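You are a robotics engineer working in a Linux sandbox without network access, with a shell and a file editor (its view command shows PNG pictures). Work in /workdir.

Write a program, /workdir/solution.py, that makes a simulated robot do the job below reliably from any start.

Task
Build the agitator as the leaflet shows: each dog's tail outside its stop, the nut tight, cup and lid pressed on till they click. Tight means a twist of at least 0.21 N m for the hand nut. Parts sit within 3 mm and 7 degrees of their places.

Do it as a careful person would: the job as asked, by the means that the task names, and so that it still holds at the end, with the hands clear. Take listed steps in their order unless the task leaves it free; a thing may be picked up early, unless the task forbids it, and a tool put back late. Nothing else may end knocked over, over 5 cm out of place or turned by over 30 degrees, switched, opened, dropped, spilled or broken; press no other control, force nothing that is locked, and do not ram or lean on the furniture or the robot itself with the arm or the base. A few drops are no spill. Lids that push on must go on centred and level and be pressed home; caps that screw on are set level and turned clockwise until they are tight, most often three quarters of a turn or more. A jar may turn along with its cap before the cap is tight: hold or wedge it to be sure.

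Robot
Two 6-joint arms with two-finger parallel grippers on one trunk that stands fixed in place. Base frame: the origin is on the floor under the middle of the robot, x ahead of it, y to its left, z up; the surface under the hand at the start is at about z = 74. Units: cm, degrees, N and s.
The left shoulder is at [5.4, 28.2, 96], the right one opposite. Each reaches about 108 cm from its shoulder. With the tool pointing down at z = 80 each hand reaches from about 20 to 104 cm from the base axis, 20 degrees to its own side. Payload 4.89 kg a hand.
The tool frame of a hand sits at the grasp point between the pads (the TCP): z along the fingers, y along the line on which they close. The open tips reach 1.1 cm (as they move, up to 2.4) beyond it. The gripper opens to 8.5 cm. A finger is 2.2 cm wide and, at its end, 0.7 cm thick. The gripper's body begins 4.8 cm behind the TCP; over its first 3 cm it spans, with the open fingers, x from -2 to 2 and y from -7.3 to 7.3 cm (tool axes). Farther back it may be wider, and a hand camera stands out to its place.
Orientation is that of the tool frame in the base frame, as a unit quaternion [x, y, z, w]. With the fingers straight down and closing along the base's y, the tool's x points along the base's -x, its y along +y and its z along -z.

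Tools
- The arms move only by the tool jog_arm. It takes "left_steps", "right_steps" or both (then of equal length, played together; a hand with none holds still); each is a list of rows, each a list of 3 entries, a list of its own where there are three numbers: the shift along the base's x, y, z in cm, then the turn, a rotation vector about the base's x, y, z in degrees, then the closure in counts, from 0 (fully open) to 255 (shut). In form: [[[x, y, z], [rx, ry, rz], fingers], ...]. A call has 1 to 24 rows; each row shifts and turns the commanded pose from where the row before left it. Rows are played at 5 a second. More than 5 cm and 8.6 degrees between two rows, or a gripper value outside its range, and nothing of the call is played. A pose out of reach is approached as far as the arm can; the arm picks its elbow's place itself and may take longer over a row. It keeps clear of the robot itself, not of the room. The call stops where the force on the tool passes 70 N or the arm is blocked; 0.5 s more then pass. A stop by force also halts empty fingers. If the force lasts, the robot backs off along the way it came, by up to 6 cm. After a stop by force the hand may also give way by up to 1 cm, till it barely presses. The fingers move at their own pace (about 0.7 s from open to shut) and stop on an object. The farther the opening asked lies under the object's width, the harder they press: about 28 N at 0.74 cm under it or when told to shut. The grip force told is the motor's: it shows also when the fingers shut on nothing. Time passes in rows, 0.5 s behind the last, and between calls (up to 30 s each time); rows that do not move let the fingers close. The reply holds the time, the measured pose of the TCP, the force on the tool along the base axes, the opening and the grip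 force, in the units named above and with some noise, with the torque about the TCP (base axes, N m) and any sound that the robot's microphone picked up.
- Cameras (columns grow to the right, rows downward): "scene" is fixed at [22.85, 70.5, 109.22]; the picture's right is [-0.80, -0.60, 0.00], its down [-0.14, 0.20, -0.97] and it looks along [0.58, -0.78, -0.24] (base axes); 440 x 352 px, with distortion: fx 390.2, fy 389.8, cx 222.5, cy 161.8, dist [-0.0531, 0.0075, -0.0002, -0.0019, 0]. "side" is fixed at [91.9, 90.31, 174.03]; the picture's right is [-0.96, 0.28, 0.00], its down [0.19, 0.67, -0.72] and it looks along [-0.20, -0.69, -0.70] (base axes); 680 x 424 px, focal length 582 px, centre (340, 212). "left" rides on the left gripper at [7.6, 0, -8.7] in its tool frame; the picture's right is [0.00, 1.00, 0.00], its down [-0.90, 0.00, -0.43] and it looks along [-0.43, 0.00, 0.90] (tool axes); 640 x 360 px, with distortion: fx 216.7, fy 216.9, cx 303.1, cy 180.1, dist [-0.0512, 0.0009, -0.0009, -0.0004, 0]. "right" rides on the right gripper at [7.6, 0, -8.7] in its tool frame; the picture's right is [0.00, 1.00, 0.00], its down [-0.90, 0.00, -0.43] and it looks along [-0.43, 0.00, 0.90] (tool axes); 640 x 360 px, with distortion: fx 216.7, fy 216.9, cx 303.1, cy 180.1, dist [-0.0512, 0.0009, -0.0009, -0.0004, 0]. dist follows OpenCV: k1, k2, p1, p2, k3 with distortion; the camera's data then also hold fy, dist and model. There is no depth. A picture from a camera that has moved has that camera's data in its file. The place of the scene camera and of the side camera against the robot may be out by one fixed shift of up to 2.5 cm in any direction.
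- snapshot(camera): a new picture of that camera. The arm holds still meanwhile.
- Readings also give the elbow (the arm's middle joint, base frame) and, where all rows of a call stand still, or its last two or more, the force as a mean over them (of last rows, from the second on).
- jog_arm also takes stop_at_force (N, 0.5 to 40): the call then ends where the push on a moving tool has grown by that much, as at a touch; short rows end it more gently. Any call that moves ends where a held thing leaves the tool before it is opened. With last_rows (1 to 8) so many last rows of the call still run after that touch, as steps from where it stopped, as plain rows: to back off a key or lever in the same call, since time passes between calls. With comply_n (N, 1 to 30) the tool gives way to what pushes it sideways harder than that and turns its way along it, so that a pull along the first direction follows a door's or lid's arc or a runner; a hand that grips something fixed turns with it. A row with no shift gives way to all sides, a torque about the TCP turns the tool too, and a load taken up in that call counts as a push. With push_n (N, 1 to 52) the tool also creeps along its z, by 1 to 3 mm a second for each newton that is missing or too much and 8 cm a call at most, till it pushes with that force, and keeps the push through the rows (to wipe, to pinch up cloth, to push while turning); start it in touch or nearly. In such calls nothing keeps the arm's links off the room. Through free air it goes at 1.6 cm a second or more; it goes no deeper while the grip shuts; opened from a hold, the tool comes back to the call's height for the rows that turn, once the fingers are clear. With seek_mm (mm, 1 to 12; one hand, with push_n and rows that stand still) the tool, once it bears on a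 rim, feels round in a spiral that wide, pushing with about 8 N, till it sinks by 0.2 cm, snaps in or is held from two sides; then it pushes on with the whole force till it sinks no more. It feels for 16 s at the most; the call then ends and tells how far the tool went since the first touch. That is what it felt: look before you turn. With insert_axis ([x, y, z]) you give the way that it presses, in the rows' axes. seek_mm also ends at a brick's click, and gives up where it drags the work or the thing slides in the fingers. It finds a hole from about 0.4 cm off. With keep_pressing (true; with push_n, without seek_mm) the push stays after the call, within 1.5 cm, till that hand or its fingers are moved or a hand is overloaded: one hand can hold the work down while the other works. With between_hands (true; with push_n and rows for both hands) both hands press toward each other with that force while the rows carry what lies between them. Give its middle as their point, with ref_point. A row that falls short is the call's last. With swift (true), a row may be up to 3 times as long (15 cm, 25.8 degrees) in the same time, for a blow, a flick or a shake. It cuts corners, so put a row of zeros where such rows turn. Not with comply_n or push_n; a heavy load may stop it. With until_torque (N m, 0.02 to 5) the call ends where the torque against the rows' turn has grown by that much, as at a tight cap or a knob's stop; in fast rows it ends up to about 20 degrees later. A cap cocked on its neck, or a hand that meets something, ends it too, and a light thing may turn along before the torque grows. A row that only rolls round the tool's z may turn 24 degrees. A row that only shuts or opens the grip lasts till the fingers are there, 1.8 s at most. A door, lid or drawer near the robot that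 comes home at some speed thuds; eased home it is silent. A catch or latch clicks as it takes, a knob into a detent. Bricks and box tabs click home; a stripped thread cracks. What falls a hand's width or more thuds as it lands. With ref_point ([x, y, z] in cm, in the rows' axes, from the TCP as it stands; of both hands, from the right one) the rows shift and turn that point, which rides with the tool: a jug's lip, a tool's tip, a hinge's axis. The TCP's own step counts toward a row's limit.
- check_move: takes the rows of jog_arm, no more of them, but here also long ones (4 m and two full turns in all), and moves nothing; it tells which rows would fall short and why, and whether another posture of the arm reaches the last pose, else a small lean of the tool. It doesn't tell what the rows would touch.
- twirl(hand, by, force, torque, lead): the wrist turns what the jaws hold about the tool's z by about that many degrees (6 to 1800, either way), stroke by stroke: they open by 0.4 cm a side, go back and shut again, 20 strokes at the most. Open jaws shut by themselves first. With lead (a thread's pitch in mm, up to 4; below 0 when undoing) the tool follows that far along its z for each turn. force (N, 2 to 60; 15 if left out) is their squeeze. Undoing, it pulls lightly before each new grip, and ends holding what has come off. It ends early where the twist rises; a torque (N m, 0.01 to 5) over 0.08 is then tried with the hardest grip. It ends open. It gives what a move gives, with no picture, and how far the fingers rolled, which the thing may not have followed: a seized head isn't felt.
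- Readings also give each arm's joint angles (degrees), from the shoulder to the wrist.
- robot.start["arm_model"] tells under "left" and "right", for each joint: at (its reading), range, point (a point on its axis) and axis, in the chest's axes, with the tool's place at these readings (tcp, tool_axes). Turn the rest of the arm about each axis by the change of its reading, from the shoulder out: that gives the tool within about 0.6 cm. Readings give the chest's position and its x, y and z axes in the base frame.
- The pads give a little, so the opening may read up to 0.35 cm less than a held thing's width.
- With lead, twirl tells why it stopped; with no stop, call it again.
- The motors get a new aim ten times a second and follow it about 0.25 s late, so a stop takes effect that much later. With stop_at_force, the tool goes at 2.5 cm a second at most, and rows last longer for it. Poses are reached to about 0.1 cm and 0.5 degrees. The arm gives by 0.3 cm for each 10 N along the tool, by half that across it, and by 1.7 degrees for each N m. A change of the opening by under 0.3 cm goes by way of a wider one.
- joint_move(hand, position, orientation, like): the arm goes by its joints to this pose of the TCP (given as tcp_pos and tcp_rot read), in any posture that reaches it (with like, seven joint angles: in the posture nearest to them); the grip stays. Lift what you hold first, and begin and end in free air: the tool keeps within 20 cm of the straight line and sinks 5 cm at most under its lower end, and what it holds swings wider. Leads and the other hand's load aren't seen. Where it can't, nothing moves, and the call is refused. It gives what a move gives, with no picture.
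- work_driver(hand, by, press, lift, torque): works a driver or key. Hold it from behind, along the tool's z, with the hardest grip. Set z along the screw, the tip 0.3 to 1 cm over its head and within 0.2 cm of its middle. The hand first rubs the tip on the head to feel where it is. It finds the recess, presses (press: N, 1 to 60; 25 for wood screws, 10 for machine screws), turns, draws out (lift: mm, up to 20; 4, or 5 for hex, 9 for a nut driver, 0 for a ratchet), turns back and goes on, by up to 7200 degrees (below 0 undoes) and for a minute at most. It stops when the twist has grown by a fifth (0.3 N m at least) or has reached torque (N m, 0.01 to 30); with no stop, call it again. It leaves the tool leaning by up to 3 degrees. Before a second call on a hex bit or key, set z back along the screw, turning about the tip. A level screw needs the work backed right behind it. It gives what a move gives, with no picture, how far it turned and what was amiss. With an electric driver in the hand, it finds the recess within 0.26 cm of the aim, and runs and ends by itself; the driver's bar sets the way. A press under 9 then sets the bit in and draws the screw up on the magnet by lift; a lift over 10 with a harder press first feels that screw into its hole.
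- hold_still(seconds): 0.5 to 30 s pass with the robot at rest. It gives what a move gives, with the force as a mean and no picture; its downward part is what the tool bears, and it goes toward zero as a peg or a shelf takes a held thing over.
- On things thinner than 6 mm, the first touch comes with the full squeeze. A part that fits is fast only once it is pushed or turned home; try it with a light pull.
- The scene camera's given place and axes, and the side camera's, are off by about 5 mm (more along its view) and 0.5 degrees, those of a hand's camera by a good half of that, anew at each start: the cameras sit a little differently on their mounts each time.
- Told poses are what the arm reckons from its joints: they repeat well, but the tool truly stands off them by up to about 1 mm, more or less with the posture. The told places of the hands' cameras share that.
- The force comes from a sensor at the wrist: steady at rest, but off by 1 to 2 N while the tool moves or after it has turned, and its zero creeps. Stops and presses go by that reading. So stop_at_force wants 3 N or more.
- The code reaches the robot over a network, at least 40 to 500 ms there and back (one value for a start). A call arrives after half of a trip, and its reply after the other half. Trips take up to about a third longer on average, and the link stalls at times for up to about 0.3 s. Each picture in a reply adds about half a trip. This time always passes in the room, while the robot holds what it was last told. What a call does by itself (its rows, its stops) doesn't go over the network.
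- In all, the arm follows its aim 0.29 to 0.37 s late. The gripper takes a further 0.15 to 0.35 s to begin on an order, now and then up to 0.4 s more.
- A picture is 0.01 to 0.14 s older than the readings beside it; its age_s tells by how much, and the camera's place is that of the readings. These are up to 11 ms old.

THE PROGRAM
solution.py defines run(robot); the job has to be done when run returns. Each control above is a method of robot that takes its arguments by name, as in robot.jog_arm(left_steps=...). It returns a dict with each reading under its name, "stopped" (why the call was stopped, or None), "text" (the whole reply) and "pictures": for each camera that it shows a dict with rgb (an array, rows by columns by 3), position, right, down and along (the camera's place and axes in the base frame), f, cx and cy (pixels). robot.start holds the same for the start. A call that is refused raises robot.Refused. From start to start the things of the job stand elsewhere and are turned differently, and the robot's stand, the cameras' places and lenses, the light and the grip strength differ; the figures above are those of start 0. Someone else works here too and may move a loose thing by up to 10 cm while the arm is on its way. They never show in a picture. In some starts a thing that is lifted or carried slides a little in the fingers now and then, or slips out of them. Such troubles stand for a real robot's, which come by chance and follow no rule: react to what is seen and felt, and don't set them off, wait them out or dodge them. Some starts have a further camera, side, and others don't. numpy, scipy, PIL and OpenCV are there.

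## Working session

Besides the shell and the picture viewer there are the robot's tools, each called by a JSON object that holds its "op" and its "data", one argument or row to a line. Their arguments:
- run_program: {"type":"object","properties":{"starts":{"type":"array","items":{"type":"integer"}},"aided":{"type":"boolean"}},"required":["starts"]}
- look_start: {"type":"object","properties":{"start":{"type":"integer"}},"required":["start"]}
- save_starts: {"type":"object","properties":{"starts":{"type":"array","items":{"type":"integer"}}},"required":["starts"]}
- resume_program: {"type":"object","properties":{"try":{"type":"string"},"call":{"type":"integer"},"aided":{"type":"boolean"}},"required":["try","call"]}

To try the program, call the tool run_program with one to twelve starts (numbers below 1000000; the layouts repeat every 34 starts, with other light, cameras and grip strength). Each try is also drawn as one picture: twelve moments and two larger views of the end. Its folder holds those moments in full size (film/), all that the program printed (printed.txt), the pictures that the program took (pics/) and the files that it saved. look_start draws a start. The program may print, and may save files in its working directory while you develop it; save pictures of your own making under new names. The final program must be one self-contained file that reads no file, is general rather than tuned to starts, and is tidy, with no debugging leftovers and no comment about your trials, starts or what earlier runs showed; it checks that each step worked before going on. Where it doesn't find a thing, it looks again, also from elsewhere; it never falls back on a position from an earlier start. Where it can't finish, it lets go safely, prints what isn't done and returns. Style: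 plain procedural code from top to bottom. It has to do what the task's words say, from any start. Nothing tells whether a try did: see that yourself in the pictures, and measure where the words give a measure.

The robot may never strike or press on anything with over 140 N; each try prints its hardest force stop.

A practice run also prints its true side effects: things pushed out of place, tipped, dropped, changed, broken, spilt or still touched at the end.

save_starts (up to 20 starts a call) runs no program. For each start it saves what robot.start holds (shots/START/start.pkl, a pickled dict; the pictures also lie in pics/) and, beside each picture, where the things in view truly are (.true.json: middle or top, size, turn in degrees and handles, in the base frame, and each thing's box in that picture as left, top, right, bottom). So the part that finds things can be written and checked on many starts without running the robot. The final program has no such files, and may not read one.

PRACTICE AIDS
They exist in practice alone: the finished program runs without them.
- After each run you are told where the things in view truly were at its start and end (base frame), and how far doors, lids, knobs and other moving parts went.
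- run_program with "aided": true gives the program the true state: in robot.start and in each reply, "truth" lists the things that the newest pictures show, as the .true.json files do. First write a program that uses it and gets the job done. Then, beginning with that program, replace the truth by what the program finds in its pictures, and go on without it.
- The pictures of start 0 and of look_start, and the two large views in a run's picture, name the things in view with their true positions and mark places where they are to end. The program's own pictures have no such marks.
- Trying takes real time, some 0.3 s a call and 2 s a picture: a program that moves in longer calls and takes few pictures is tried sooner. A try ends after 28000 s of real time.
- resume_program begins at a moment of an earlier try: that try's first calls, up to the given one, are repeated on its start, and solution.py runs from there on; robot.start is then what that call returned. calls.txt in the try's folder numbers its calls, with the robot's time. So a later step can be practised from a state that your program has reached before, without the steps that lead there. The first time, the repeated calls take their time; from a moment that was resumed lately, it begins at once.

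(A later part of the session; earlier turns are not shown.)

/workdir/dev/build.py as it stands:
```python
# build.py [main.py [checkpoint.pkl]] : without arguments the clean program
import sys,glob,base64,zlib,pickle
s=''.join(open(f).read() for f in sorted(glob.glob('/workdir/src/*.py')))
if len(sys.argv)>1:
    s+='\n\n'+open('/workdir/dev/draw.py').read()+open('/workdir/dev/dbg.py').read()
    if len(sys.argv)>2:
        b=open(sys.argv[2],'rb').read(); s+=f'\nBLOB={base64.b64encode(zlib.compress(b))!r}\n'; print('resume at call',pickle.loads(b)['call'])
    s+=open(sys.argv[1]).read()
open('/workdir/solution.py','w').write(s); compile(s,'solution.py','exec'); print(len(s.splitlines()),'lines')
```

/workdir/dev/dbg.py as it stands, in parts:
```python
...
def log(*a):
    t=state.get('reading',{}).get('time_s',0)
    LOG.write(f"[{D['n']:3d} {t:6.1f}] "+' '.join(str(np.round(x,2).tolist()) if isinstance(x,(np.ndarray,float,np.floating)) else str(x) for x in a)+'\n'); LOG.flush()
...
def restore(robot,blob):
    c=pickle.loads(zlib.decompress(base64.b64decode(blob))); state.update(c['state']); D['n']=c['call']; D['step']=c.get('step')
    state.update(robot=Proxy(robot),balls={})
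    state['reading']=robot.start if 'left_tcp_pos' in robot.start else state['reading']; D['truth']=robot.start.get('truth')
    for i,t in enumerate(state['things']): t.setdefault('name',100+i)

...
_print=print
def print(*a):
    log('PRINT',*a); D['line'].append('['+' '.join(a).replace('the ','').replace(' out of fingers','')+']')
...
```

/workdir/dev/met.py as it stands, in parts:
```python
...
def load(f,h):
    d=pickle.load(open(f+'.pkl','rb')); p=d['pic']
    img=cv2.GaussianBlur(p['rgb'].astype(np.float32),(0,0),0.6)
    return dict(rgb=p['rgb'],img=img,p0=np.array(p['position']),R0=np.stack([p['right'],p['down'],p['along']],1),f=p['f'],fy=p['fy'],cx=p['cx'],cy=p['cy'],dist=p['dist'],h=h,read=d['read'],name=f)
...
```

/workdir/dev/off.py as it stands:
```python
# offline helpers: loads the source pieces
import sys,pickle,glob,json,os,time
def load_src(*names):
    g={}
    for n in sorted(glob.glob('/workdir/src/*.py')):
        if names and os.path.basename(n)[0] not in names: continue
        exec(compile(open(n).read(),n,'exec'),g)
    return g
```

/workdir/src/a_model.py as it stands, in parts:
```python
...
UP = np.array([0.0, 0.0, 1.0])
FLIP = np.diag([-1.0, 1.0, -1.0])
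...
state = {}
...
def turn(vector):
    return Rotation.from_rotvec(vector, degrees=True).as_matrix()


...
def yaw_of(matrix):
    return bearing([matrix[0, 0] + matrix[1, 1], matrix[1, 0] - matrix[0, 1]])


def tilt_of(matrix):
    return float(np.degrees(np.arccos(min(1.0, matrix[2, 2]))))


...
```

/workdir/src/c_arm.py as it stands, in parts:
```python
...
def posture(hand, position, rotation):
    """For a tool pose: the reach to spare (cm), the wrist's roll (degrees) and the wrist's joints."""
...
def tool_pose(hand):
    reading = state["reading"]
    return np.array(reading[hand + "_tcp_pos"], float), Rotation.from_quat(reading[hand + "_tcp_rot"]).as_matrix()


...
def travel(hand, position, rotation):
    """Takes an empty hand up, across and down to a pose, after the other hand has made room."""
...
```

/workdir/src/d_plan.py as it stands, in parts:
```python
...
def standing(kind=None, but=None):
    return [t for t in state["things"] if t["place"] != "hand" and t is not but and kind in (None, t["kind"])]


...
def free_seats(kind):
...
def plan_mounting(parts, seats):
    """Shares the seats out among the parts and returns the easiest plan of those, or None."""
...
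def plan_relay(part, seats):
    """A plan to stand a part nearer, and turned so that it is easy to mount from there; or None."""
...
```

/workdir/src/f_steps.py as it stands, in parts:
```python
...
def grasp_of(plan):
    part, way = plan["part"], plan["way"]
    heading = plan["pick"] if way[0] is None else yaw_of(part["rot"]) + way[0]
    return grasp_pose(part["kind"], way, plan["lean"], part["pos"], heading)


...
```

View /workdir/runs/020_start1/film.png

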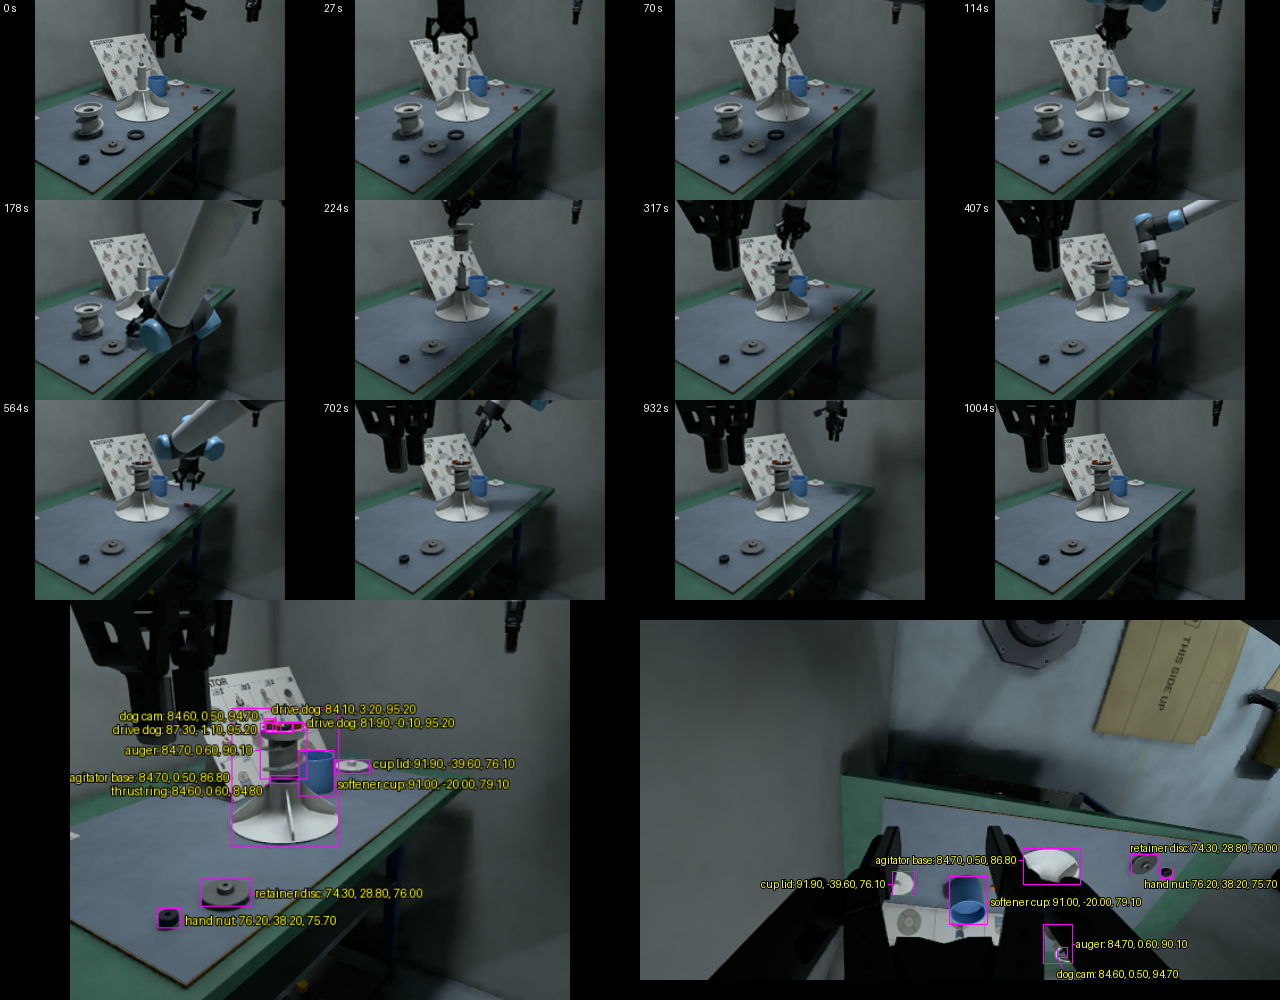

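```bash
cd /workdir && sed -n 209,213p runs/020_start1/calls.txt | cut -c1-2500; grep -n "FOUND" runs/020_start1/log.txt | sed -n 28,42p | cut -c1-200
```

```text
209 437.2 s jog_arm
210 437.4 s snapshot
211 450.1 s jog_arm
212 451.9 s jog_arm
213 453.2 s jog_arm
314:[190  386.0] FOUND auger built [84.73, 0.33, 85.41] -0.2 merit 0.45
315:[190  386.0] FOUND cam built [84.73, 0.32, 94.01] 1.4 merit 0.49
316:[190  386.0] FOUND ring built [84.73, 0.33, 84.56] -0.2 merit 0.38
317:[190  386.0] FOUND dog built [82.13, 0.25, 94.41] -111.6 merit 0.52
318:[190  386.0] FOUND leaflet table [101.06, -23.81, 74.86] 0.9 merit 0.32
319:[190  386.0] FOUND cup table [91.17, -20.09, 74.86] 0.0 merit 0.66
320:[190  386.0] FOUND lid table [92.02, -39.72, 74.86] 0.0 merit 0.72
321:[190  386.0] FOUND disc table [74.26, 28.66, 74.86] 0.0 merit 0.63
322:[190  386.0] FOUND nut table [76.12, 38.1, 74.86] 0.0 merit 0.58
323:[190  386.0] FOUND dog table [66.85, -12.08, 74.86] -111.7 merit 0.58
324:[190  386.0] FOUND dog table [90.22, -29.03, 74.86] 26.0 merit 0.59
325:[190  386.0] FOUND dog table [88.86, -11.5, 74.86] -72.6 merit 0.33
401:[239  502.4] FOUND base table [84.7, 0.44, 74.98] 1.4 merit 0.62
402:[239  502.4] FOUND auger built [84.7, 0.44, 85.43] -0.1 merit 0.52
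403:[239  502.4] FOUND cam built [84.66, 0.47, 94.03] 1.7 merit 0.45
```

```bash
cd /workdir && cat > dev/short.py <<'E'
# find calls where the arm ended far from where the rows should have led
import re,glob,sys,ast,numpy as np
for f in sorted(glob.glob(f'/workdir/runs/{sys.argv[1]}*/log.txt')):
    last={}
    for l in open(f):
        m=re.match(r'\[\s*(\d+)\s+([\d.]+)\]\s+jog_arm (\w) (\d+) (\[.*?\]) (\[.*?\]) (\d+) (.*?)-> (\[.*?\])',l)
        if not m: continue
        h=m[3]; d=np.array(eval(m[5])); p=np.array(eval(m[9]))
        if h in last and 'STOP' not in l and 'push_n' not in l:
            e=p-(last[h]+d)
            if np.linalg.norm(e)>0.8: print(f.split('/')[-2],m[1],h,m[4],d,m[6],'->',p,'err',e.round(1))
        last[h]=p
E
python dev/short.py 020 | head -60
```

```text
020_start1 211 r 24 [  6.18 -32.01  -7.06] [-13.1, -17.6, 149.4] -> [ 85.42  -5.12 102.96] err [-4.7 24.   7.1]
020_start12 214 r 24 [ -6.65 -25.13   0.38] [-12.8, -15.0, 163.6] -> [ 80.75  -3.58 103.08] err [ 3.6 14.  -0.2]
020_start12 215 r 10 [ -1.39  -5.24 -18.86] [5.0, -3.1, 34.1] -> [ 79.56  -7.3  103.09] err [ 0.2  1.5 18.9]
020_start12 484 l 7 [0. 0. 6.] [0.0, 0.0, 0.0] -> [ 83.54  11.09 112.39] err [ 0.1 -0.  -0.8]
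020_start18 234 l 21 [-4.36  4.4  -1.18] [-16.3, 17.4, 131.6] -> [ 87.96   5.24 103.11] err [ 2.7 -2.9  1.3]
020_start6 153 r 22 [ 12.09 -38.   -18.31] [-35.6, -18.3, 92.6] -> [ 90.1  -19.92 102.96] err [-8.9 27.5 18.4]
```

```bash
cd /workdir && cat dev/t3.py | head -40; cat dev/vl.py; cat dev/draw.py; cat dev/r.py
```

```text
from vl import *
import json,itertools
W=pickle.load(open('/workdir/dev/walls.pkl','rb'))
def setup(s):
    d=pickle.load(open(f'/workdir/shots/{s}/start.pkl','rb')); T={}
    for c in ('scene','left','right','side'):
        for t in json.load(open(f'/workdir/shots/{s}/pics/000_{c}.true.json'))['things']: T[(t['name'],tuple(t['centre']))]=t
    state.clear(); state.update(reading=d,board=74.9,balls={},held=None,arms={h:read_arm(d,h) for h in HANDS})
    state['things']=[x for x in map(from_truth,T.values()) if x and x['kind']!='leaflet']; b=the('base'); y=yaw_of(b['rot'])+90
    state['things']+=[new_thing('leaflet',b['pos']+turn_z(y)@[15.8,-22.7,0],y),new_thing('rest',b['pos']+turn_z(y)@[-10,28.6,0])]
    state.update(middle=b['pos'].copy(),forward=bearing(b['pos'])); state['hands']=[h for h in HANDS if can_serve(h)]
    yaw=45 if s==32 else 0; p,n=W[s]; dist=58.3 if s==14 else (b['pos']-p)@n
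    note_wall(b['pos']-dist*turn_z(yaw)[:,1],yaw); return b
def f(p): return 'NONE' if not p else f"{p['hand'][0]}{p['lean']}{'p' if p['way'][2] and p['way'][3]>2 else ''}/{p['cost']:.0f}"
if __name__=='__main__':
  for s in map(int,sys.argv[1:]):
    b=setup(s); out=[]; t0=time.time()
    for k,n in STEPS:
        parts=[p for p in standing(k) if p['place']=='table']; seats=free_seats(k)
        if not parts: out.append('-'); continue
        plan=plan_mounting(parts,seats); o=f(plan)
        if not plan or plan['cost']>50:
            r=plan_relay(plan['part'] if plan else parts[0],seats); o+='>R'+f(r)
            if r and (not plan or r['cost']<plan['cost']):
                r['part'].update(pos=r['spot'],rot=turn_z(r['target'][1])); plan=plan_mounting(parts,seats); o+='>'+f(plan)
        out.append(o)
        if plan: put_in_seat(plan['part'],plan['target'])
    print(s,''.join(h[0] for h in state['hands']),' '.join(out),round(time.time()-t0),flush=True)
# loads saved views for offline work
import sys; sys.path.insert(0,'/workdir/dev')
from off import *
G=load_src(); exec(open('/workdir/dev/draw.py').read(),G); globals().update(G)
def VL(run,i,setstate=True,start=''):
    d=pickle.load(open(sorted(glob.glob(f'/workdir/runs/{run:03d}_start{start}' if start!='' else f'/workdir/runs/{run:03d}_*'))[0]+f'/v{i:03d}.pkl','rb'))
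    if setstate:
        state.update(d['state'])
        for k,t in enumerate(state['things']): t.setdefault('name',100+k)
    h=d['hand']; state['reading']={h+'_tcp_pos':d['tool'][0],h+'_tcp_rot':Rotation.from_matrix(d['tool'][1]).as_quat(),h+'_gripper_width':d['width']}
    v=make_view(d['pic'],h); v['truth']=d['truth']; v['id']=f'{run}/{i}'; return v
def desc(t): return f"{t['kind']} {t['pos'].round(2)} tilt {turn_vector(t['rot']@turn_z(-yaw_of(t['rot'])))[:2].round(1)} yaw {yaw_of(t['rot']):.1f}"
def draw_view(view,groups,half=None,sc=3,mask=True,text=''):
    img=view['lens']['rgb'][:,:,::-1].astype(np.float32)
    us=[project(view,visible_edges(view,g)[0]) for g in groups]
    allu=np.vstack(us+[np.zeros((0,2))])
    x0,y0,w,h=0,0,640,360
    if half and len(allu):
        c=(allu.max(0)+allu.min(0))/2; x0=int(np.clip(c[0]-half,0,640-2*half)); y0=int(np.clip(c[1]-half,0,360-2*half)); w=h=2*half
    elif half: w=h=2*half
    img=img[y0:y0+h,x0:x0+w]; img=(255*np.clip(img/np.percentile(img,99.5),0,1)**.7).astype(np.uint8)
    img=cv2.resize(img,None,fx=sc,fy=sc,interpolation=cv2.INTER_CUBIC)
    if mask:
        m=cv2.resize(view['free'][y0:y0+h,x0:x0+w].astype(np.uint8),None,fx=sc,fy=sc,interpolation=cv2.INTER_NEAREST)
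        cv2.drawContours(img,cv2.findContours(m,cv2.RETR_LIST,cv2.CHAIN_APPROX_SIMPLE)[0],-1,(0,160,160),1)
    for k,u in enumerate(us):
        for a in (u-[x0,y0]+.5)*sc-.5: cv2.circle(img,(int(round(a[0])),int(round(a[1]))),1,[(0,0,255),(0,255,0),(255,0,255)][k%3],-1)
    cv2.putText(img,text,(3,14),0,0.5,(0,255,255),1)
    return img
def tile(ims,cols,out):
    ims=list(ims)
    while len(ims)%cols: ims.append(ims[0]*0)
    cv2.imwrite(out,np.vstack([np.hstack(ims[r:r+cols]) for r in range(0,len(ims),cols)]))
NAMES={'agitator base':'base','thrust ring':'ring','auger':'auger','dog cam':'cam','drive dog':'dog','retainer disc':'disc','hand nut':'nut','softener cup':'cup','cup lid':'lid','leaflet':'leaflet'}
def from_truth(t):
    k=NAMES.get(t['name'])
    if not k: return None
    p=np.array([*t['centre'][:2],t['foot_top_z'][0]]); y=t['yaw']
    if k=='dog': p=p+turn_z(y)@[-.17,-.57,0]; y+=67
    if k=='leaflet': y+=90; p=p+turn_z(y)@[-9.65,0,0]
    return dict(new_thing(k,p,y),tilt=t['tilt'])

def resumed():
    left=list(itertools.dropwhile(lambda step: do_step(*step), STEPS[D['step']:D['step']+int(globals().get('COUNT',99))]))
    free_hand(); park(state['busy']); print('left',left)
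```

```bash
cd /workdir && cat > dev/x1.py <<'E'
def run(robot):
    restore(robot,BLOB)
    _o=state['robot'].r.jog_arm
    kind='dog'
    parts, seats = [part for part in standing(kind) if part["place"] == "table"], free_seats(kind)
    plan = plan_mounting(parts, seats)
    relay = plan_relay(plan["part"] if plan else parts[0], seats)
    position, rotation = grasp_of(relay); hand=relay['hand']
    rows=[]
    global play
    def play(hand,steps,**o):
        rows.extend([[np.round(a,4).tolist(),np.round(b,4).tolist(),183] for a,b in steps])
    travel(hand,position+6*UP,rotation)
    p,r=tool_pose(hand); _print(state['reading']['right_joint angles'])
    for a,b,_ in rows:
        p=p+a; r=turn(b)@r; s=posture(hand,p,r); _print(p.round(1),round(yaw_of(r@FLIP)),round(tilt_of(r@FLIP)),round(s[0],1),round(s[1]))
    _print(robot.check_move(right_steps=rows[:24])['text'])
    r=robot.jog_arm(right_steps=rows[:24]); _print(r['text']); _print({k:v for k,v in r.items() if k not in('text','truth','pictures') and 'left' not in k})
E
python dev/build.py dev/x1.py runs/020_start1/ck_dog3.pkl
```

```text
resume at call 210
1648 lines
```

{"op": "resume_program", "data": {
  "try": "020_start1",
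  "call": 210,
  "aided": true
}}

```text
start 1: the program ran to its end; ended at 447 s after 2 calls; force stops 0; side effects: none; picture: runs/021_start1/film.png
truly, at the start (base frame, cm): agitator base middle [84.7, 0.4, 86.8], turned -89.0 degrees; thrust ring middle [73.5, 18.8, 75.3], turned -89.0 degrees; auger middle [87.5, 25.9, 79.7], turned 25.0 degrees; dog cam middle [71.9, -37.3, 75.7], turned 144.0 degrees; drive dog middle [90.5, -28.5, 75.8], turned -40.0 degrees; drive dog middle [83.3, -37.1, 75.8], turned 97.0 degrees; drive dog middle [66.7, -12.6, 75.8], turned -179.0 degrees; drive dog middle [80.4, -25.9, 75.8], turned -116.0 degrees; retainer disc middle [74.3, 28.8, 76.0], turned -89.0 degrees; hand nut middle [76.2, 38.2, 75.7], turned -113.0 degrees; softener cup middle [91.0, -20.0, 79.1], turned -89.0 degrees; cup lid middle [91.9, -39.6, 76.1], turned 93.0 degrees
truly, at the end (base frame, cm): agitator base middle [84.7, 0.4, 86.8], turned -89.0 degrees; thrust ring middle [84.7, 0.4, 84.8], turned -90.0 degrees; auger middle [84.8, 0.4, 90.1], turned 12.0 degrees; dog cam middle [84.7, 0.5, 94.7], turned -179.0 degrees; drive dog middle [90.5, -28.5, 75.8], turned -40.0 degrees; drive dog middle [89.2, -11.7, 75.2], turned 38.0 degrees; drive dog middle [84.1, 3.2, 95.2], turned 91.0 degrees; drive dog middle [81.9, -0.1, 95.2], turned -179.0 degrees; retainer disc middle [74.3, 28.8, 76.0], turned -89.0 degrees; hand nut middle [76.2, 38.2, 75.7], turned -113.0 degrees; softener cup middle [91.0, -20.0, 79.1], turned -89.0 degrees; cup lid middle [91.9, -39.6, 76.1], turned 93.0 degrees; agitator kit board middle [92.7, 0.5, 74.9], turned -89.0 degrees; leaflet middle [110.1, -21.7, 88.2], turned -89.0 degrees
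.3 103.1] -64 10 -0.9 -75
[ 86.2  -8.7 103.1] -57 9 -1.1 -68
[ 86.5 -10.2 103.1] -50 8 -1.2 -61
[ 86.8 -11.6 103.1] -43 6 -1.1 -53
[ 87.  -13.1 103.1] -37 5 -0.8 -46
[ 87.3 -14.6 103.2] -30 4 -0.5 -39
[ 87.6 -16.  103.2] -23 2 0.0 -31
[ 87.9 -17.5 103.2] -16 1 0.6 -24
[ 88.2 -18.9 103.2] -9 1 1.3 -16
[ 88.4 -20.4 103.2] -3 2 2.0 -8
[ 88.7 -21.8 103.3] 4 3 2.7 -1
[ 89.  -23.3 103.3] 11 5 3.4 7
[ 89.3 -24.7 103.3] 18 6 4.0 15
[ 89.6 -26.2 103.3] 24 7 4.6 23
[ 89.8 -27.7 103.3] 31 9 5.0 32
[ 90.1 -29.1 103.4] 38 10 5.2 40
[ 90.1 -29.1  99.6] 38 10 6.6 40
[ 90.1 -29.1  95.8] 38 10 7.8 40
[ 90.1 -29.1  92.1] 38 10 8.9 40
[ 90.1 -29.1  88.3] 38 10 9.7 40
[ 90.1 -29.1  84.6] 38 10 10.4 40
right hand would fall short: row 6, 8 (row 6: joint 3 at its end (1 is at the shoulder); short by 0.7 cm and 4.0 degrees; another posture of the arm reaches the last pose)
time_s: 447.3
left_tcp_pos: [50.02, 55.38, 110.98]
left_tcp_rot: [-0.148, 0.989, 0.0, 0.004]
left_wrist_force: [0.0, -1.8, -1.2]
left_ft_torque: [0.26, -0.02, -0.02]
left_gripper_width: 1.0
left_gripper_force: 0.2
left_joint angles: [-33.9, -7.1, 0.0, 101.6, 94.8, 89.8, -16.9]
left_elbow: [2.11, 38.49, 138.21]
right_tcp_pos: [85.39, -5.18, 102.93]
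right_tcp_rot: [0.596, 0.795, 0.069, -0.086]
right_wrist_force: [-1.1, -0.6, 0.1]
right_ft_torque: [0.07, -0.15, -0.04]
right_gripper_width: 2.45
right_gripper_force: 0.0
right_joint angles: [12.5, 66.4, 0.0, 3.3, 69.2, 77.3, 86.2]
right_elbow: [43.9, -32.91, 112.98]
right hand out of reach, approached as far as the arm can: row 6 (row 6: joint 3 at its end (1 is at the shoulder); short by 0.7 cm and 4.0 degrees)
right joints allow a turn about the tool's z of: [80.0, -260.0]
chest position: [-0.0, -0.0, 96.01]
chest axes: [[1.0, 0.0, 0.0001], [0.0, 1.0, 0.0], [-0.0001, 0.0, 1.0]]
{'stopped': None, 'time_s': 447.3, 'right_tcp_pos': [85.39, -5.18, 102.93], 'right_tcp_rot': [0.596, 0.795, 0.069, -0.086], 'right_wrist_force': [-1.1, -0.6, 0.1], 'right_ft_torque': [0.07, -0.15, -0.04], 'right_gripper_width': 2.45, 'right_gripper_force': 0.0, 'right_joint angles': [12.5, 66.4, 0.0, 3.3, 69.2, 77.3, 86.2], 'right_elbow': [43.9, -32.91, 112.98], 'right hand out of reach, approached as far as the arm can': 'row 6 (row 6: joint 3 at its end (1 is at the shoulder); short by 0.7 cm and 4.0 degrees)', "right joints allow a turn about the tool's z of": [80.0, -260.0], 'chest position': [-0.0, -0.0, 96.01], 'chest axes': [[1.0, 0.0, 0.0001], [0.0, 1.0, 0.0], [-0.0001, 0.0, 1.0]]}
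```

```bash
cd /workdir && grep -n "FOUND dog\|NOTE S\|PLAN\|PRINT" runs/020_start11/log.txt | cut -c1-230 | head -60; python - <<'E'
import json
for t in json.load(open('/workdir/shots/11/pics/000_side.true.json'))['things']: print(t['name'],t['centre'],t['yaw'])
E
```

```text
7:[  4    5.1] NOTE S0@4
50:[ 34   57.6] FOUND dog table [60.73, 3.35, 74.94] -103.7 merit 0.63
51:[ 34   57.6] FOUND dog table [68.95, -40.34, 74.94] -118.5 merit 0.59
52:[ 34   57.6] FOUND dog table [86.62, -35.85, 74.94] 64.9 merit 0.51
54:[ 34   57.6] PLAN {'cost': 24.313507019511594, 'hand': 'left', 'way': (None, 0, 0, 5.76), 'lean': 40, 'pick': np.float64(9.207797437353147), 'put': np.float64(-15.766883060372866), 'target': 0}
63:[ 39   83.9] PRINT ring: the ring is not where it was
65:[ 40   85.9] NOTE S1@40
101:[ 65  126.4] FOUND dog table [60.78, 3.36, 74.94] -104.8 merit 0.68
102:[ 65  126.4] FOUND dog table [68.97, -40.32, 74.94] -118.1 merit 0.6
103:[ 65  126.4] FOUND dog table [91.66, -34.87, 74.94] 42.9 merit 0.54
104:[ 65  126.4] FOUND dog table [86.53, -35.76, 74.94] 46.8 merit 0.49
106:[ 65  126.4] PLAN {'cost': 24.876808083911673, 'hand': 'left', 'way': (None, 0, 0, 5.76), 'lean': 40, 'pick': np.float64(-21.85041788401513), 'put': np.float64(-15.672652178495664), 'target': 0}
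145:[ 86  180.9] PLAN {'cost': 6.192052055348461, 'hand': 'left', 'way': (None, 0, -4.15, 0.5), 'lean': 20, 'pick': np.float64(0.8590668195746662), 'put': np.float64(-15.631172246931524), 'target': 0}
184:[107  215.0] PLAN {'cost': np.float64(3.0808994734545467), 'hand': 'right', 'way': (0, 0, 0, 2.1), 'lean': 5, 'pick': np.float64(-7.067944018151018), 'put': np.float64(0.9001864596105033), 'target': 0}
196:[115  229.4] PRINT cam: the cam slipped out of the fingers
198:[116  230.7] NOTE S1@116
235:[142  280.0] FOUND dog table [60.76, 3.37, 74.94] -104.9 merit 0.66
236:[142  280.0] FOUND dog table [68.96, -40.34, 74.94] -119.1 merit 0.6
238:[142  280.0] PLAN {'cost': np.float64(2.6151379275117614), 'hand': 'right', 'way': (0, 0, 0, 2.1), 'lean': 5, 'pick': np.float64(-6.561044187826389), 'put': np.float64(0.6946750051387791), 'target': 0}
249:[149  305.1] PRINT cam: the cam slipped out of the fingers
251:[150  306.8] NOTE S2@150
288:[176  350.4] FOUND dog table [60.92, 3.42, 74.94] -107.4 merit 0.64
289:[176  350.4] FOUND dog table [69.02, -40.34, 74.94] -120.9 merit 0.59
291:[176  350.4] PLAN {'cost': np.float64(2.781684219480976), 'hand': 'right', 'way': (0, 0, 0, 2.1), 'lean': 5, 'pick': np.float64(-7.464039536815814), 'put': np.float64(0.5413111781548922), 'target': 0}
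331:[198  399.5] PLAN {'cost': 16.715351962531912, 'hand': 'left', 'way': (90, 0, 0.59, 2.38), 'lean': 5, 'pick': np.float64(-17.37432535146614), 'put': np.float64(337.5413111781549), 'target': 2}
373:[220  435.3] PLAN {'cost': np.float64(26.14201949309738), 'hand': 'right', 'way': (90, 0, 0.59, 2.38), 'lean': -10, 'pick': np.float64(-30.870061347904212), 'put': np.float64(246.36734418788822), 'target': 1}
418:[245  474.3] PRINT dog: no dog is to be seen on the board
420:[246  476.3] NOTE S1@246
451:[272  523.0] FOUND dog built [75.49, -0.75, 94.49] -113.4 merit 0.5
452:[272  523.0] FOUND dog built [78.13, 1.83, 94.49] 156.6 merit 0.48
459:[272  523.0] FOUND dog table [91.72, -34.89, 74.94] 46.5 merit 0.52
460:[272  523.0] FOUND dog table [86.52, -35.74, 74.94] 45.0 merit 0.5
462:[272  523.0] PLAN {'cost': np.float64(32.638006121503985), 'hand': 'right', 'way': (90, 0, 0.59, 2.38), 'lean': 5, 'pick': np.float64(135.00860619687384), 'put': np.float64(426.6041572104594), 'target': 3}
570:[357  655.5] PRINT dog: the dog does not go on
575:[361  668.6] NOTE S2@361
607:[388  716.4] FOUND dog built [75.46, -0.88, 94.48] -114.0 merit 0.5
608:[388  716.4] FOUND dog built [78.13, 1.68, 94.48] 156.0 merit 0.42
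615:[388  716.4] FOUND dog table [92.29, -33.87, 74.94] -111.6 merit 0.69
626:[390  733.0] PLAN {'cost': np.float64(41.85980236396826), 'hand': 'right', 'way': (90, 0, 0.59, 2.38), 'lean': 10, 'pick': np.float64(-21.577912567872403), 'put': np.float64(426.541459065095), 'target': 3}
670:[414  767.3] PRINT dog: no dog is to be seen on the board
672:[415  769.4] NOTE S1@415
703:[441  816.2] FOUND dog built [75.49, -0.8, 94.45] -113.3 merit 0.54
704:[441  816.2] FOUND dog built [78.12, 1.79, 94.45] 156.7 merit 0.49
705:[441  816.2] FOUND dog built [78.12, -3.41, 94.45] -22.8 merit 0.53
712:[441  816.2] FOUND dog table [86.47, -35.86, 74.94] 62.7 merit 0.51
714:[441  816.2] PLAN {'cost': np.float64(45.31928727868123), 'hand': 'right', 'way': (12, 0, 0, 1.2), 'lean': 10, 'pick': np.float64(74.707850971359), 'put': np.float64(79.15360663356701), 'target': 0}
763:[468  872.7] PRINT dog: the dog does not show in its seat
765:[469  874.8] NOTE S2@469
796:[495  920.2] FOUND dog built [75.39, -0.96, 94.51] -113.4 merit 0.47
797:[495  920.2] FOUND dog built [78.03, 1.62, 94.51] 156.6 merit 0.4
798:[495  920.2] FOUND dog built [78.02, -3.58, 94.51] -23.0 merit 0.54
812:[497  936.8] PRINT dog: no dog is to be seen on the board
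814:[498  938.5] NOTE S3@498
845:[524  982.2] FOUND dog built [75.47, -0.75, 94.5] -113.4 merit 0.46
846:[524  982.2] FOUND dog built [78.11, 1.83, 94.5] 156.6 merit 0.43
847:[524  982.2] FOUND dog built [78.1, -3.37, 94.5] -22.9 merit 0.4
861:[526  999.0] PRINT dog: no dog is to be seen on the board
863:[527 1001.0] NOTE S4@527
894:[553 1045.8] FOUND dog built [75.48, -0.78, 94.48] -113.5 merit 0.43
895:[553 1045.8] FOUND dog built [78.13, 1.8, 94.48] 156.5 merit 0.46
agitator base [78.1, -1.0, 86.8] -89.0
thrust ring [83.0, 33.9, 75.3] 47.0
auger [88.9, 21.0, 79.7] -11.0
dog cam [64.4, -21.0, 75.7] 83.0
drive dog [60.7, 2.7, 75.8] -173.0
drive dog [92.1, -34.5, 75.8] -179.0
drive dog [86.9, -35.4, 75.8] 165.0
drive dog [68.7, -40.9, 75.8] 169.0
retainer disc [64.9, 32.0, 76.0] 171.0
hand nut [73.4, 40.6, 75.7] 98.0
softener cup [84.4, -26.1, 79.1] 90.0
cup lid [76.1, -41.6, 76.1] -86.0
```

View /workdir/runs/020_start11/film.png

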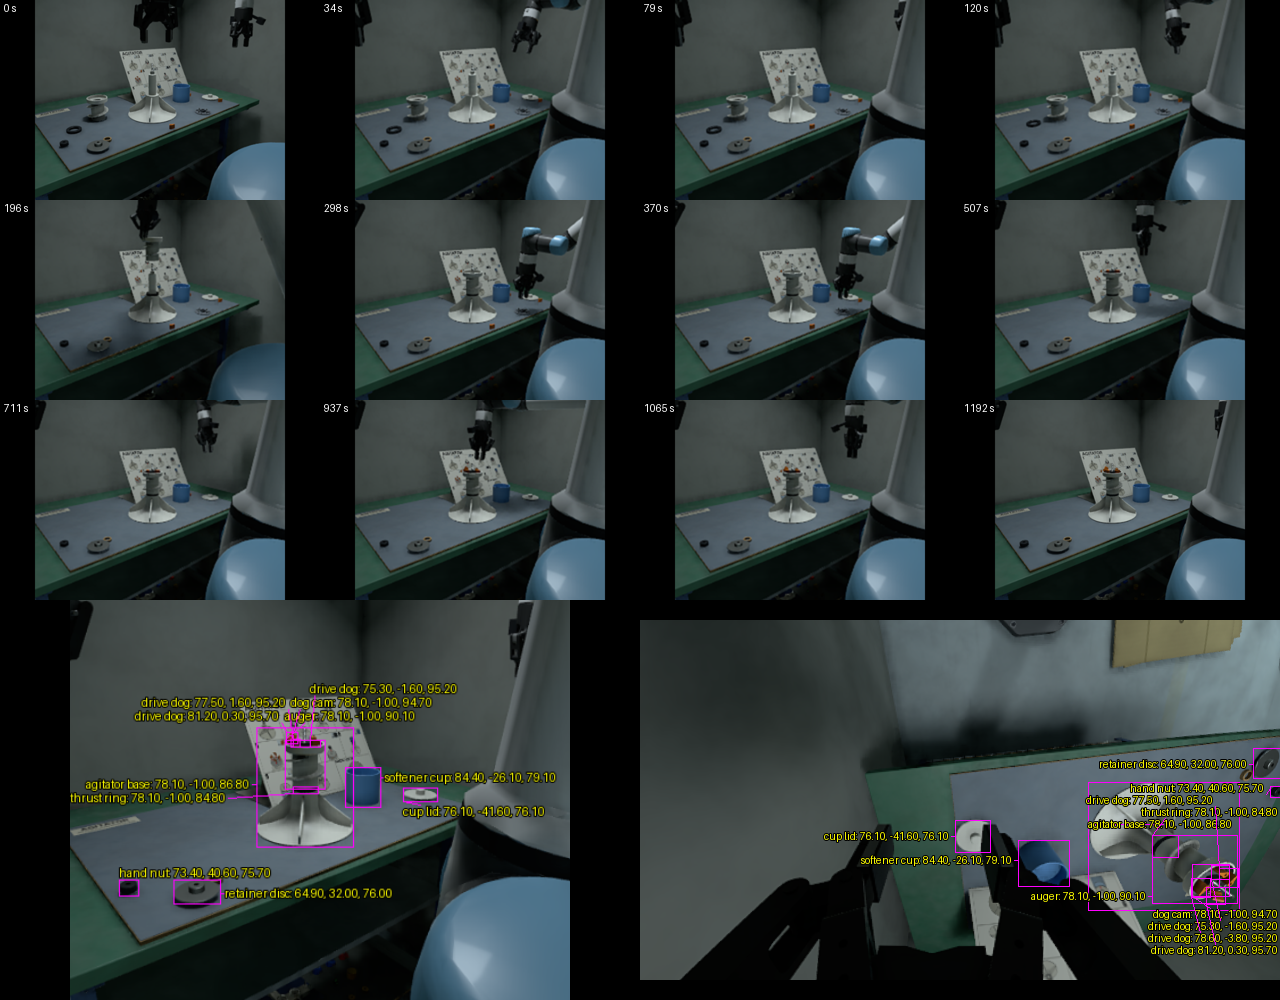

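```bash
cd /workdir && cat > dev/lg.sh <<'E'
#!/bin/bash
awk -F'[][]' -v a=$2 -v b=$3 '{n=$2+0} n>=a && n<=b' /workdir/runs/$1/log.txt | grep -v "\] look \|CHECKPOINT" | sed 's/; the commanded pose is now the measured one//; s/(the readings are from after the stop)//; s/\[0.0, 0.0, 0.0\]/0/g; s/{.stop_at_force.: \([0-9]*\)}/sf\1/; s/jog_arm //; s/stopped in row/row/; s/, /,/g' | cut -c1-${4:-210}
E
chmod +x dev/lg.sh; dev/lg.sh 020_start14 196 213; echo; dev/lg.sh 020_start14 233 239
```

```text
[196  361.1]    r 1 [-0.08,0.01,-0.02] [0.1,-0.1,-0.7] 147  -> [61.58,-21.8,80.75] F [0.6,0.7,0.5] T [-0.14,0.1,0.03] w 3.65 0.0  
[197  363.4]    r 8 [0.0,0.0,-2.23] 0 147 sf6 -> [61.61,-21.84,78.5] F [-0.2,-0.1,-0.5] T [0.03,0.0,0.0] w 3.65 0.1  
[198  365.1]    r 2 0 0 255  -> [61.61,-21.84,78.51] F [0.2,0.0,-0.1] T [0.02,0.04,0.0] w 2.37 39.7  
[199  366.5]    r 3 [0.0,0.0,1.0] 0 255  -> [61.62,-21.84,79.46] F [-0.1,0.0,-0.5] T [0.02,0.01,-0.02] w 2.37 39.6  
[200  366.5] fit 068 dog hand by [0.01,0.02,-0.01] [0.2,0.1,-0.1] at [62.11,-21.48,75.78] [0.1,0.2] -155.8 agree [0.89,41.0]  err [-0.1,0.02,-0.02] 0.2 tilt 0
[201  371.6]    r 20 [17.47,22.91,24.43] [-0.1,-0.2,-48.6] 255  -> [79.07,1.05,103.87] F [-0.6,-1.0,-0.5] T [0.16,-0.09,-0.03] w 2.3 39.7  
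[202  371.6] fit 069 base table by [0.01,-0.01,0.09] 0 at [79.68,-1.71,74.93] [0.0,0.0] -0.3 agree [0.63,671.0]  err [0.08,-0.01,0.03] 0.7 tilt 0
[202  371.6] fit 069 cam built by [-0.01,-0.01,0.0] [0.0,0.0,-0.2] at [79.62,-1.69,93.97] [0.0,0.0] -1.7 agree [0.49,225.0]  err [0.02,0.01,0.07] 0.3 tilt 0
[202  371.6] fit 069 dog hand by [0.06,0.11,-0.19] [1.4,-1.6,10.0] at [79.72,1.02,100.01] [1.4,-1.6] 165.4 agree [0.45,44.0]  err [0.12,0.32,-0.19] -7.6 tilt 6
[203  373.5]    r 2 [0.12,0.08,0.01] [-1.2,1.7,-10.1] 255  -> [79.19,1.12,103.93] F [-0.6,-1.1,-0.6] T [0.19,-0.09,-0.02] w 2.3 39.8  
[204  375.8]    r 8 [0.0,0.0,-3.98] 0 255 sf6 -> [79.19,1.13,99.94] F [0.6,0.0,0.3] T [0.0,0.1,0.01] w 2.3 40.6  
[205  375.8] fit 070 base table by [-0.02,-0.0,0.05] 0 at [79.66,-1.72,74.88] [0.0,0.0] -0.3 agree [0.63,614.0]  err [0.06,-0.02,-0.02] 0.7 tilt 0
[205  375.8] fit 070 cam built by 0 [0.0,0.0,1.1] at [79.6,-1.69,93.93] [0.0,0.0] -0.6 agree [0.45,196.0]  err [0.0,0.01,0.03] 1.4 tilt 0
[205  375.8] fit 070 dog hand by [0.03,0.12,-0.24] [3.5,-2.7,6.4] at [79.68,0.92,96.02] [2.0,-1.1] 152.1 agree [0.41,42.0]  err [0.19,0.23,-0.18] -10.9 tilt 4
[206  377.5]    r 1 [0.0,0.09,-0.09] [-2.0,1.0,4.2] 255  -> [79.18,1.19,99.81] F [0.5,0.1,0.7] T [-0.02,0.07,0.0] w 2.3 39.7  
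[207  380.2]    r 10 [0.0,0.0,-0.95] 0 255 sf4 -> [79.17,1.26,99.0] F [-0.4,0.7,2.6] T [-0.05,-0.07,0.0] w 2.3 40.0  
[208  380.2] fit 071 base table by [0.0,0.02,0.13] 0 at [79.66,-1.7,74.97] [0.0,0.0] -0.3 agree [0.57,595.0]  err [0.06,0.0,0.07] 0.7 tilt 0
[209  382.1]    r 12 [0.0,0.0,-1.15] 0 255 sf4 -> [79.14,1.25,99.0] F [0.3,0.2,1.3] T [-0.03,0.05,0.0] w 2.3 39.8 STOP row 4 (right hand): the force on the tool changed by as much as was asked; the commanded po
[209  382.1] NOTE x1 +0.65
[209  382.1] REL dog r10p/23 -90 tries 1 hand frame [-0.02,0.08] part frame [0.23,-0.01]
[210  384.1]    r 2 0 0 169  -> [79.23,1.16,99.0] F [0.2,-0.1,0.4] T [0.01,0.04,-0.01] w 2.88 0.1  
[211  385.2]    r 2 [0.0,0.0,5.0] 0 169  -> [79.16,1.24,103.94] F [0.3,0.0,-0.3] T [0.01,0.04,-0.01] w 2.88 0.1  
[212  385.2] fit 072 base table by [0.01,-0.02,0.12] 0 at [79.67,-1.72,74.96] [0.0,0.0] -0.3 agree [0.68,644.0]  err [0.07,-0.02,0.06] 0.7 tilt 0
[212  385.2] fit 072 dog built by [-0.04,-0.0,-0.01] [0.0,0.0,2.6] at [79.61,0.9,94.4] [0.0,0.0] 139.0 agree [0.41,67.0]  err [0.52,0.24,0.7] -41.0 tilt 81
[212  385.2] SEATED True dog merit 0.32  err [0.55,0.24,0.71] -23.6 tilt 81
[212  385.2] NOTE m0.32
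[212  385.2] NOTE | 212:dog
[212  385.2] PLAN {'cost': 25.90225661159683,'hand': 'right','way': (-90,0,-0.59,2.38),'lean': 20,'pick': np.float64(-250.04055330655922),'put': np.float64(-23.627597943788814),'target': 0}
[212  385.2] NOTE r20p/26
[213  389.2]    r 13 [-6.42,-30.24,-19.35] [13.6,-1.7,50.2] 147  -> [72.75,-28.97,84.62] F [0.0,0.6,0.6] T [-0.14,0.02,0.03] w 3.58 0.2  

[233  415.6] fit 078 base table by [0.04,0.02,0.07] 0 at [79.76,-1.69,74.91] [0.0,0.0] -0.3 agree [0.56,581.0]  err [0.16,0.01,0.01] 0.7 tilt 0
[234  419.0]    r 11 [0.0,0.0,-1.01] 0 255 sf4 -> [82.32,-1.17,98.03] F [-0.2,0.2,1.0] T [-0.03,-0.02,0.01] w 2.37 40.2 STOP row 11 (right hand): the force on the tool changed by as much as was asked; the comma
[234  419.0] NOTE x1 -0.07
[234  419.0] REL dog r20p/26 -90 tries 1 hand frame [0.04,-0.03] part frame [0.03,-0.08]
[235  420.6]    r 2 0 0 167  -> [82.32,-1.17,98.04] F [-0.1,0.7,-0.1] T [-0.09,-0.02,-0.03] w 2.94 0.1  
[236  421.7]    r 2 [0.0,0.0,5.0] 0 167  -> [82.3,-1.18,103.01] F [0.2,-0.2,-0.9] T [0.03,-0.01,0.0] w 2.94 0.0  
[237  421.7] fit 079 base table by [-0.0,-0.0,0.04] 0 at [79.75,-1.69,74.88] [0.0,0.0] -0.3 agree [0.63,649.0]  err [0.15,0.01,-0.02] 0.7 tilt 0
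[237  421.7] fit 079 dog built by [-0.03,-0.02,-0.01] [0.0,0.0,-0.3] at [82.28,-1.78,94.31] [0.0,0.0] 66.9 agree [0.65,67.0]  err [0.07,-0.02,0.01] 1.9 tilt 0
[237  421.7] SEATED True dog merit 0.5  err [0.09,0.0,0.03] 0.2 tilt 0
[237  421.7] NOTE m0.50
[238  425.9]    r 13 [-2.68,-6.13,-1.23] [23.6,15.0,-66.2] 167  -> [79.67,-7.24,101.81] F [0.0,-0.8,-0.6] T [0.19,0.01,-0.02] w 2.94 0.0  
[239  425.9] fit 080 base table by [0.01,-0.09,0.09] 0 at [79.77,-1.78,74.93] [0.0,0.0] -0.3 agree [0.67,729.0]  err [0.17,-0.08,0.03] 0.7 tilt 0
[239  425.9] fit 080 cam built by [-0.03,-0.01,0.01] [0.0,0.0,-0.4] at [79.68,-1.78,93.98] [0.0,0.0] -2.3 agree [0.61,132.0]  err [0.08,-0.08,0.08] -0.3 tilt 0
[239  425.9] fit 080 dog built by [0.03,0.02,-0.0] [0.0,0.0,-0.9] at [82.31,-1.86,94.38] [0.0,0.0] 63.9 agree [0.64,67.0]  err [0.1,-0.1,0.08] -1.1 tilt 0
[239  425.9] fit 080 dog built by [-0.0,0.0,0.0] [0.0,0.0,1.7] at [79.78,0.83,94.38] [0.0,0.0] 156.4 agree [0.24,79.0]  err [0.59,0.16,0.68] -23.6 tilt 81
[239  425.9] fit 080 dog built by [0.01,0.03,-0.0] 0 at [77.09,-1.65,94.38] [0.0,0.0] -115.3 agree [0.5,68.0]  err [0.01,-0.01,0.08] -1.3 tilt 0
[239  425.9] fit 080 dog built by [0.06,0.02,-0.0] [0.0,0.0,-0.8] at [79.64,-4.36,94.38] [0.0,0.0] -26.1 agree [0.54,67.0]  err [0.1,-0.05,0.08] -1.1 tilt 0
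[239  425.9] NOTE crook1.7
[239  425.9] NOTE | 239:disc
[239  425.9] PLAN {'cost': 3.4115146920191597,'hand': 'left','way': (None,0,0,2.56),'lean': 10,'pick': np.float64(15.708642566976804),'put': np.float64(-30.682644768182094),'target': 0}
[239  425.9] NOTE l10/3
```

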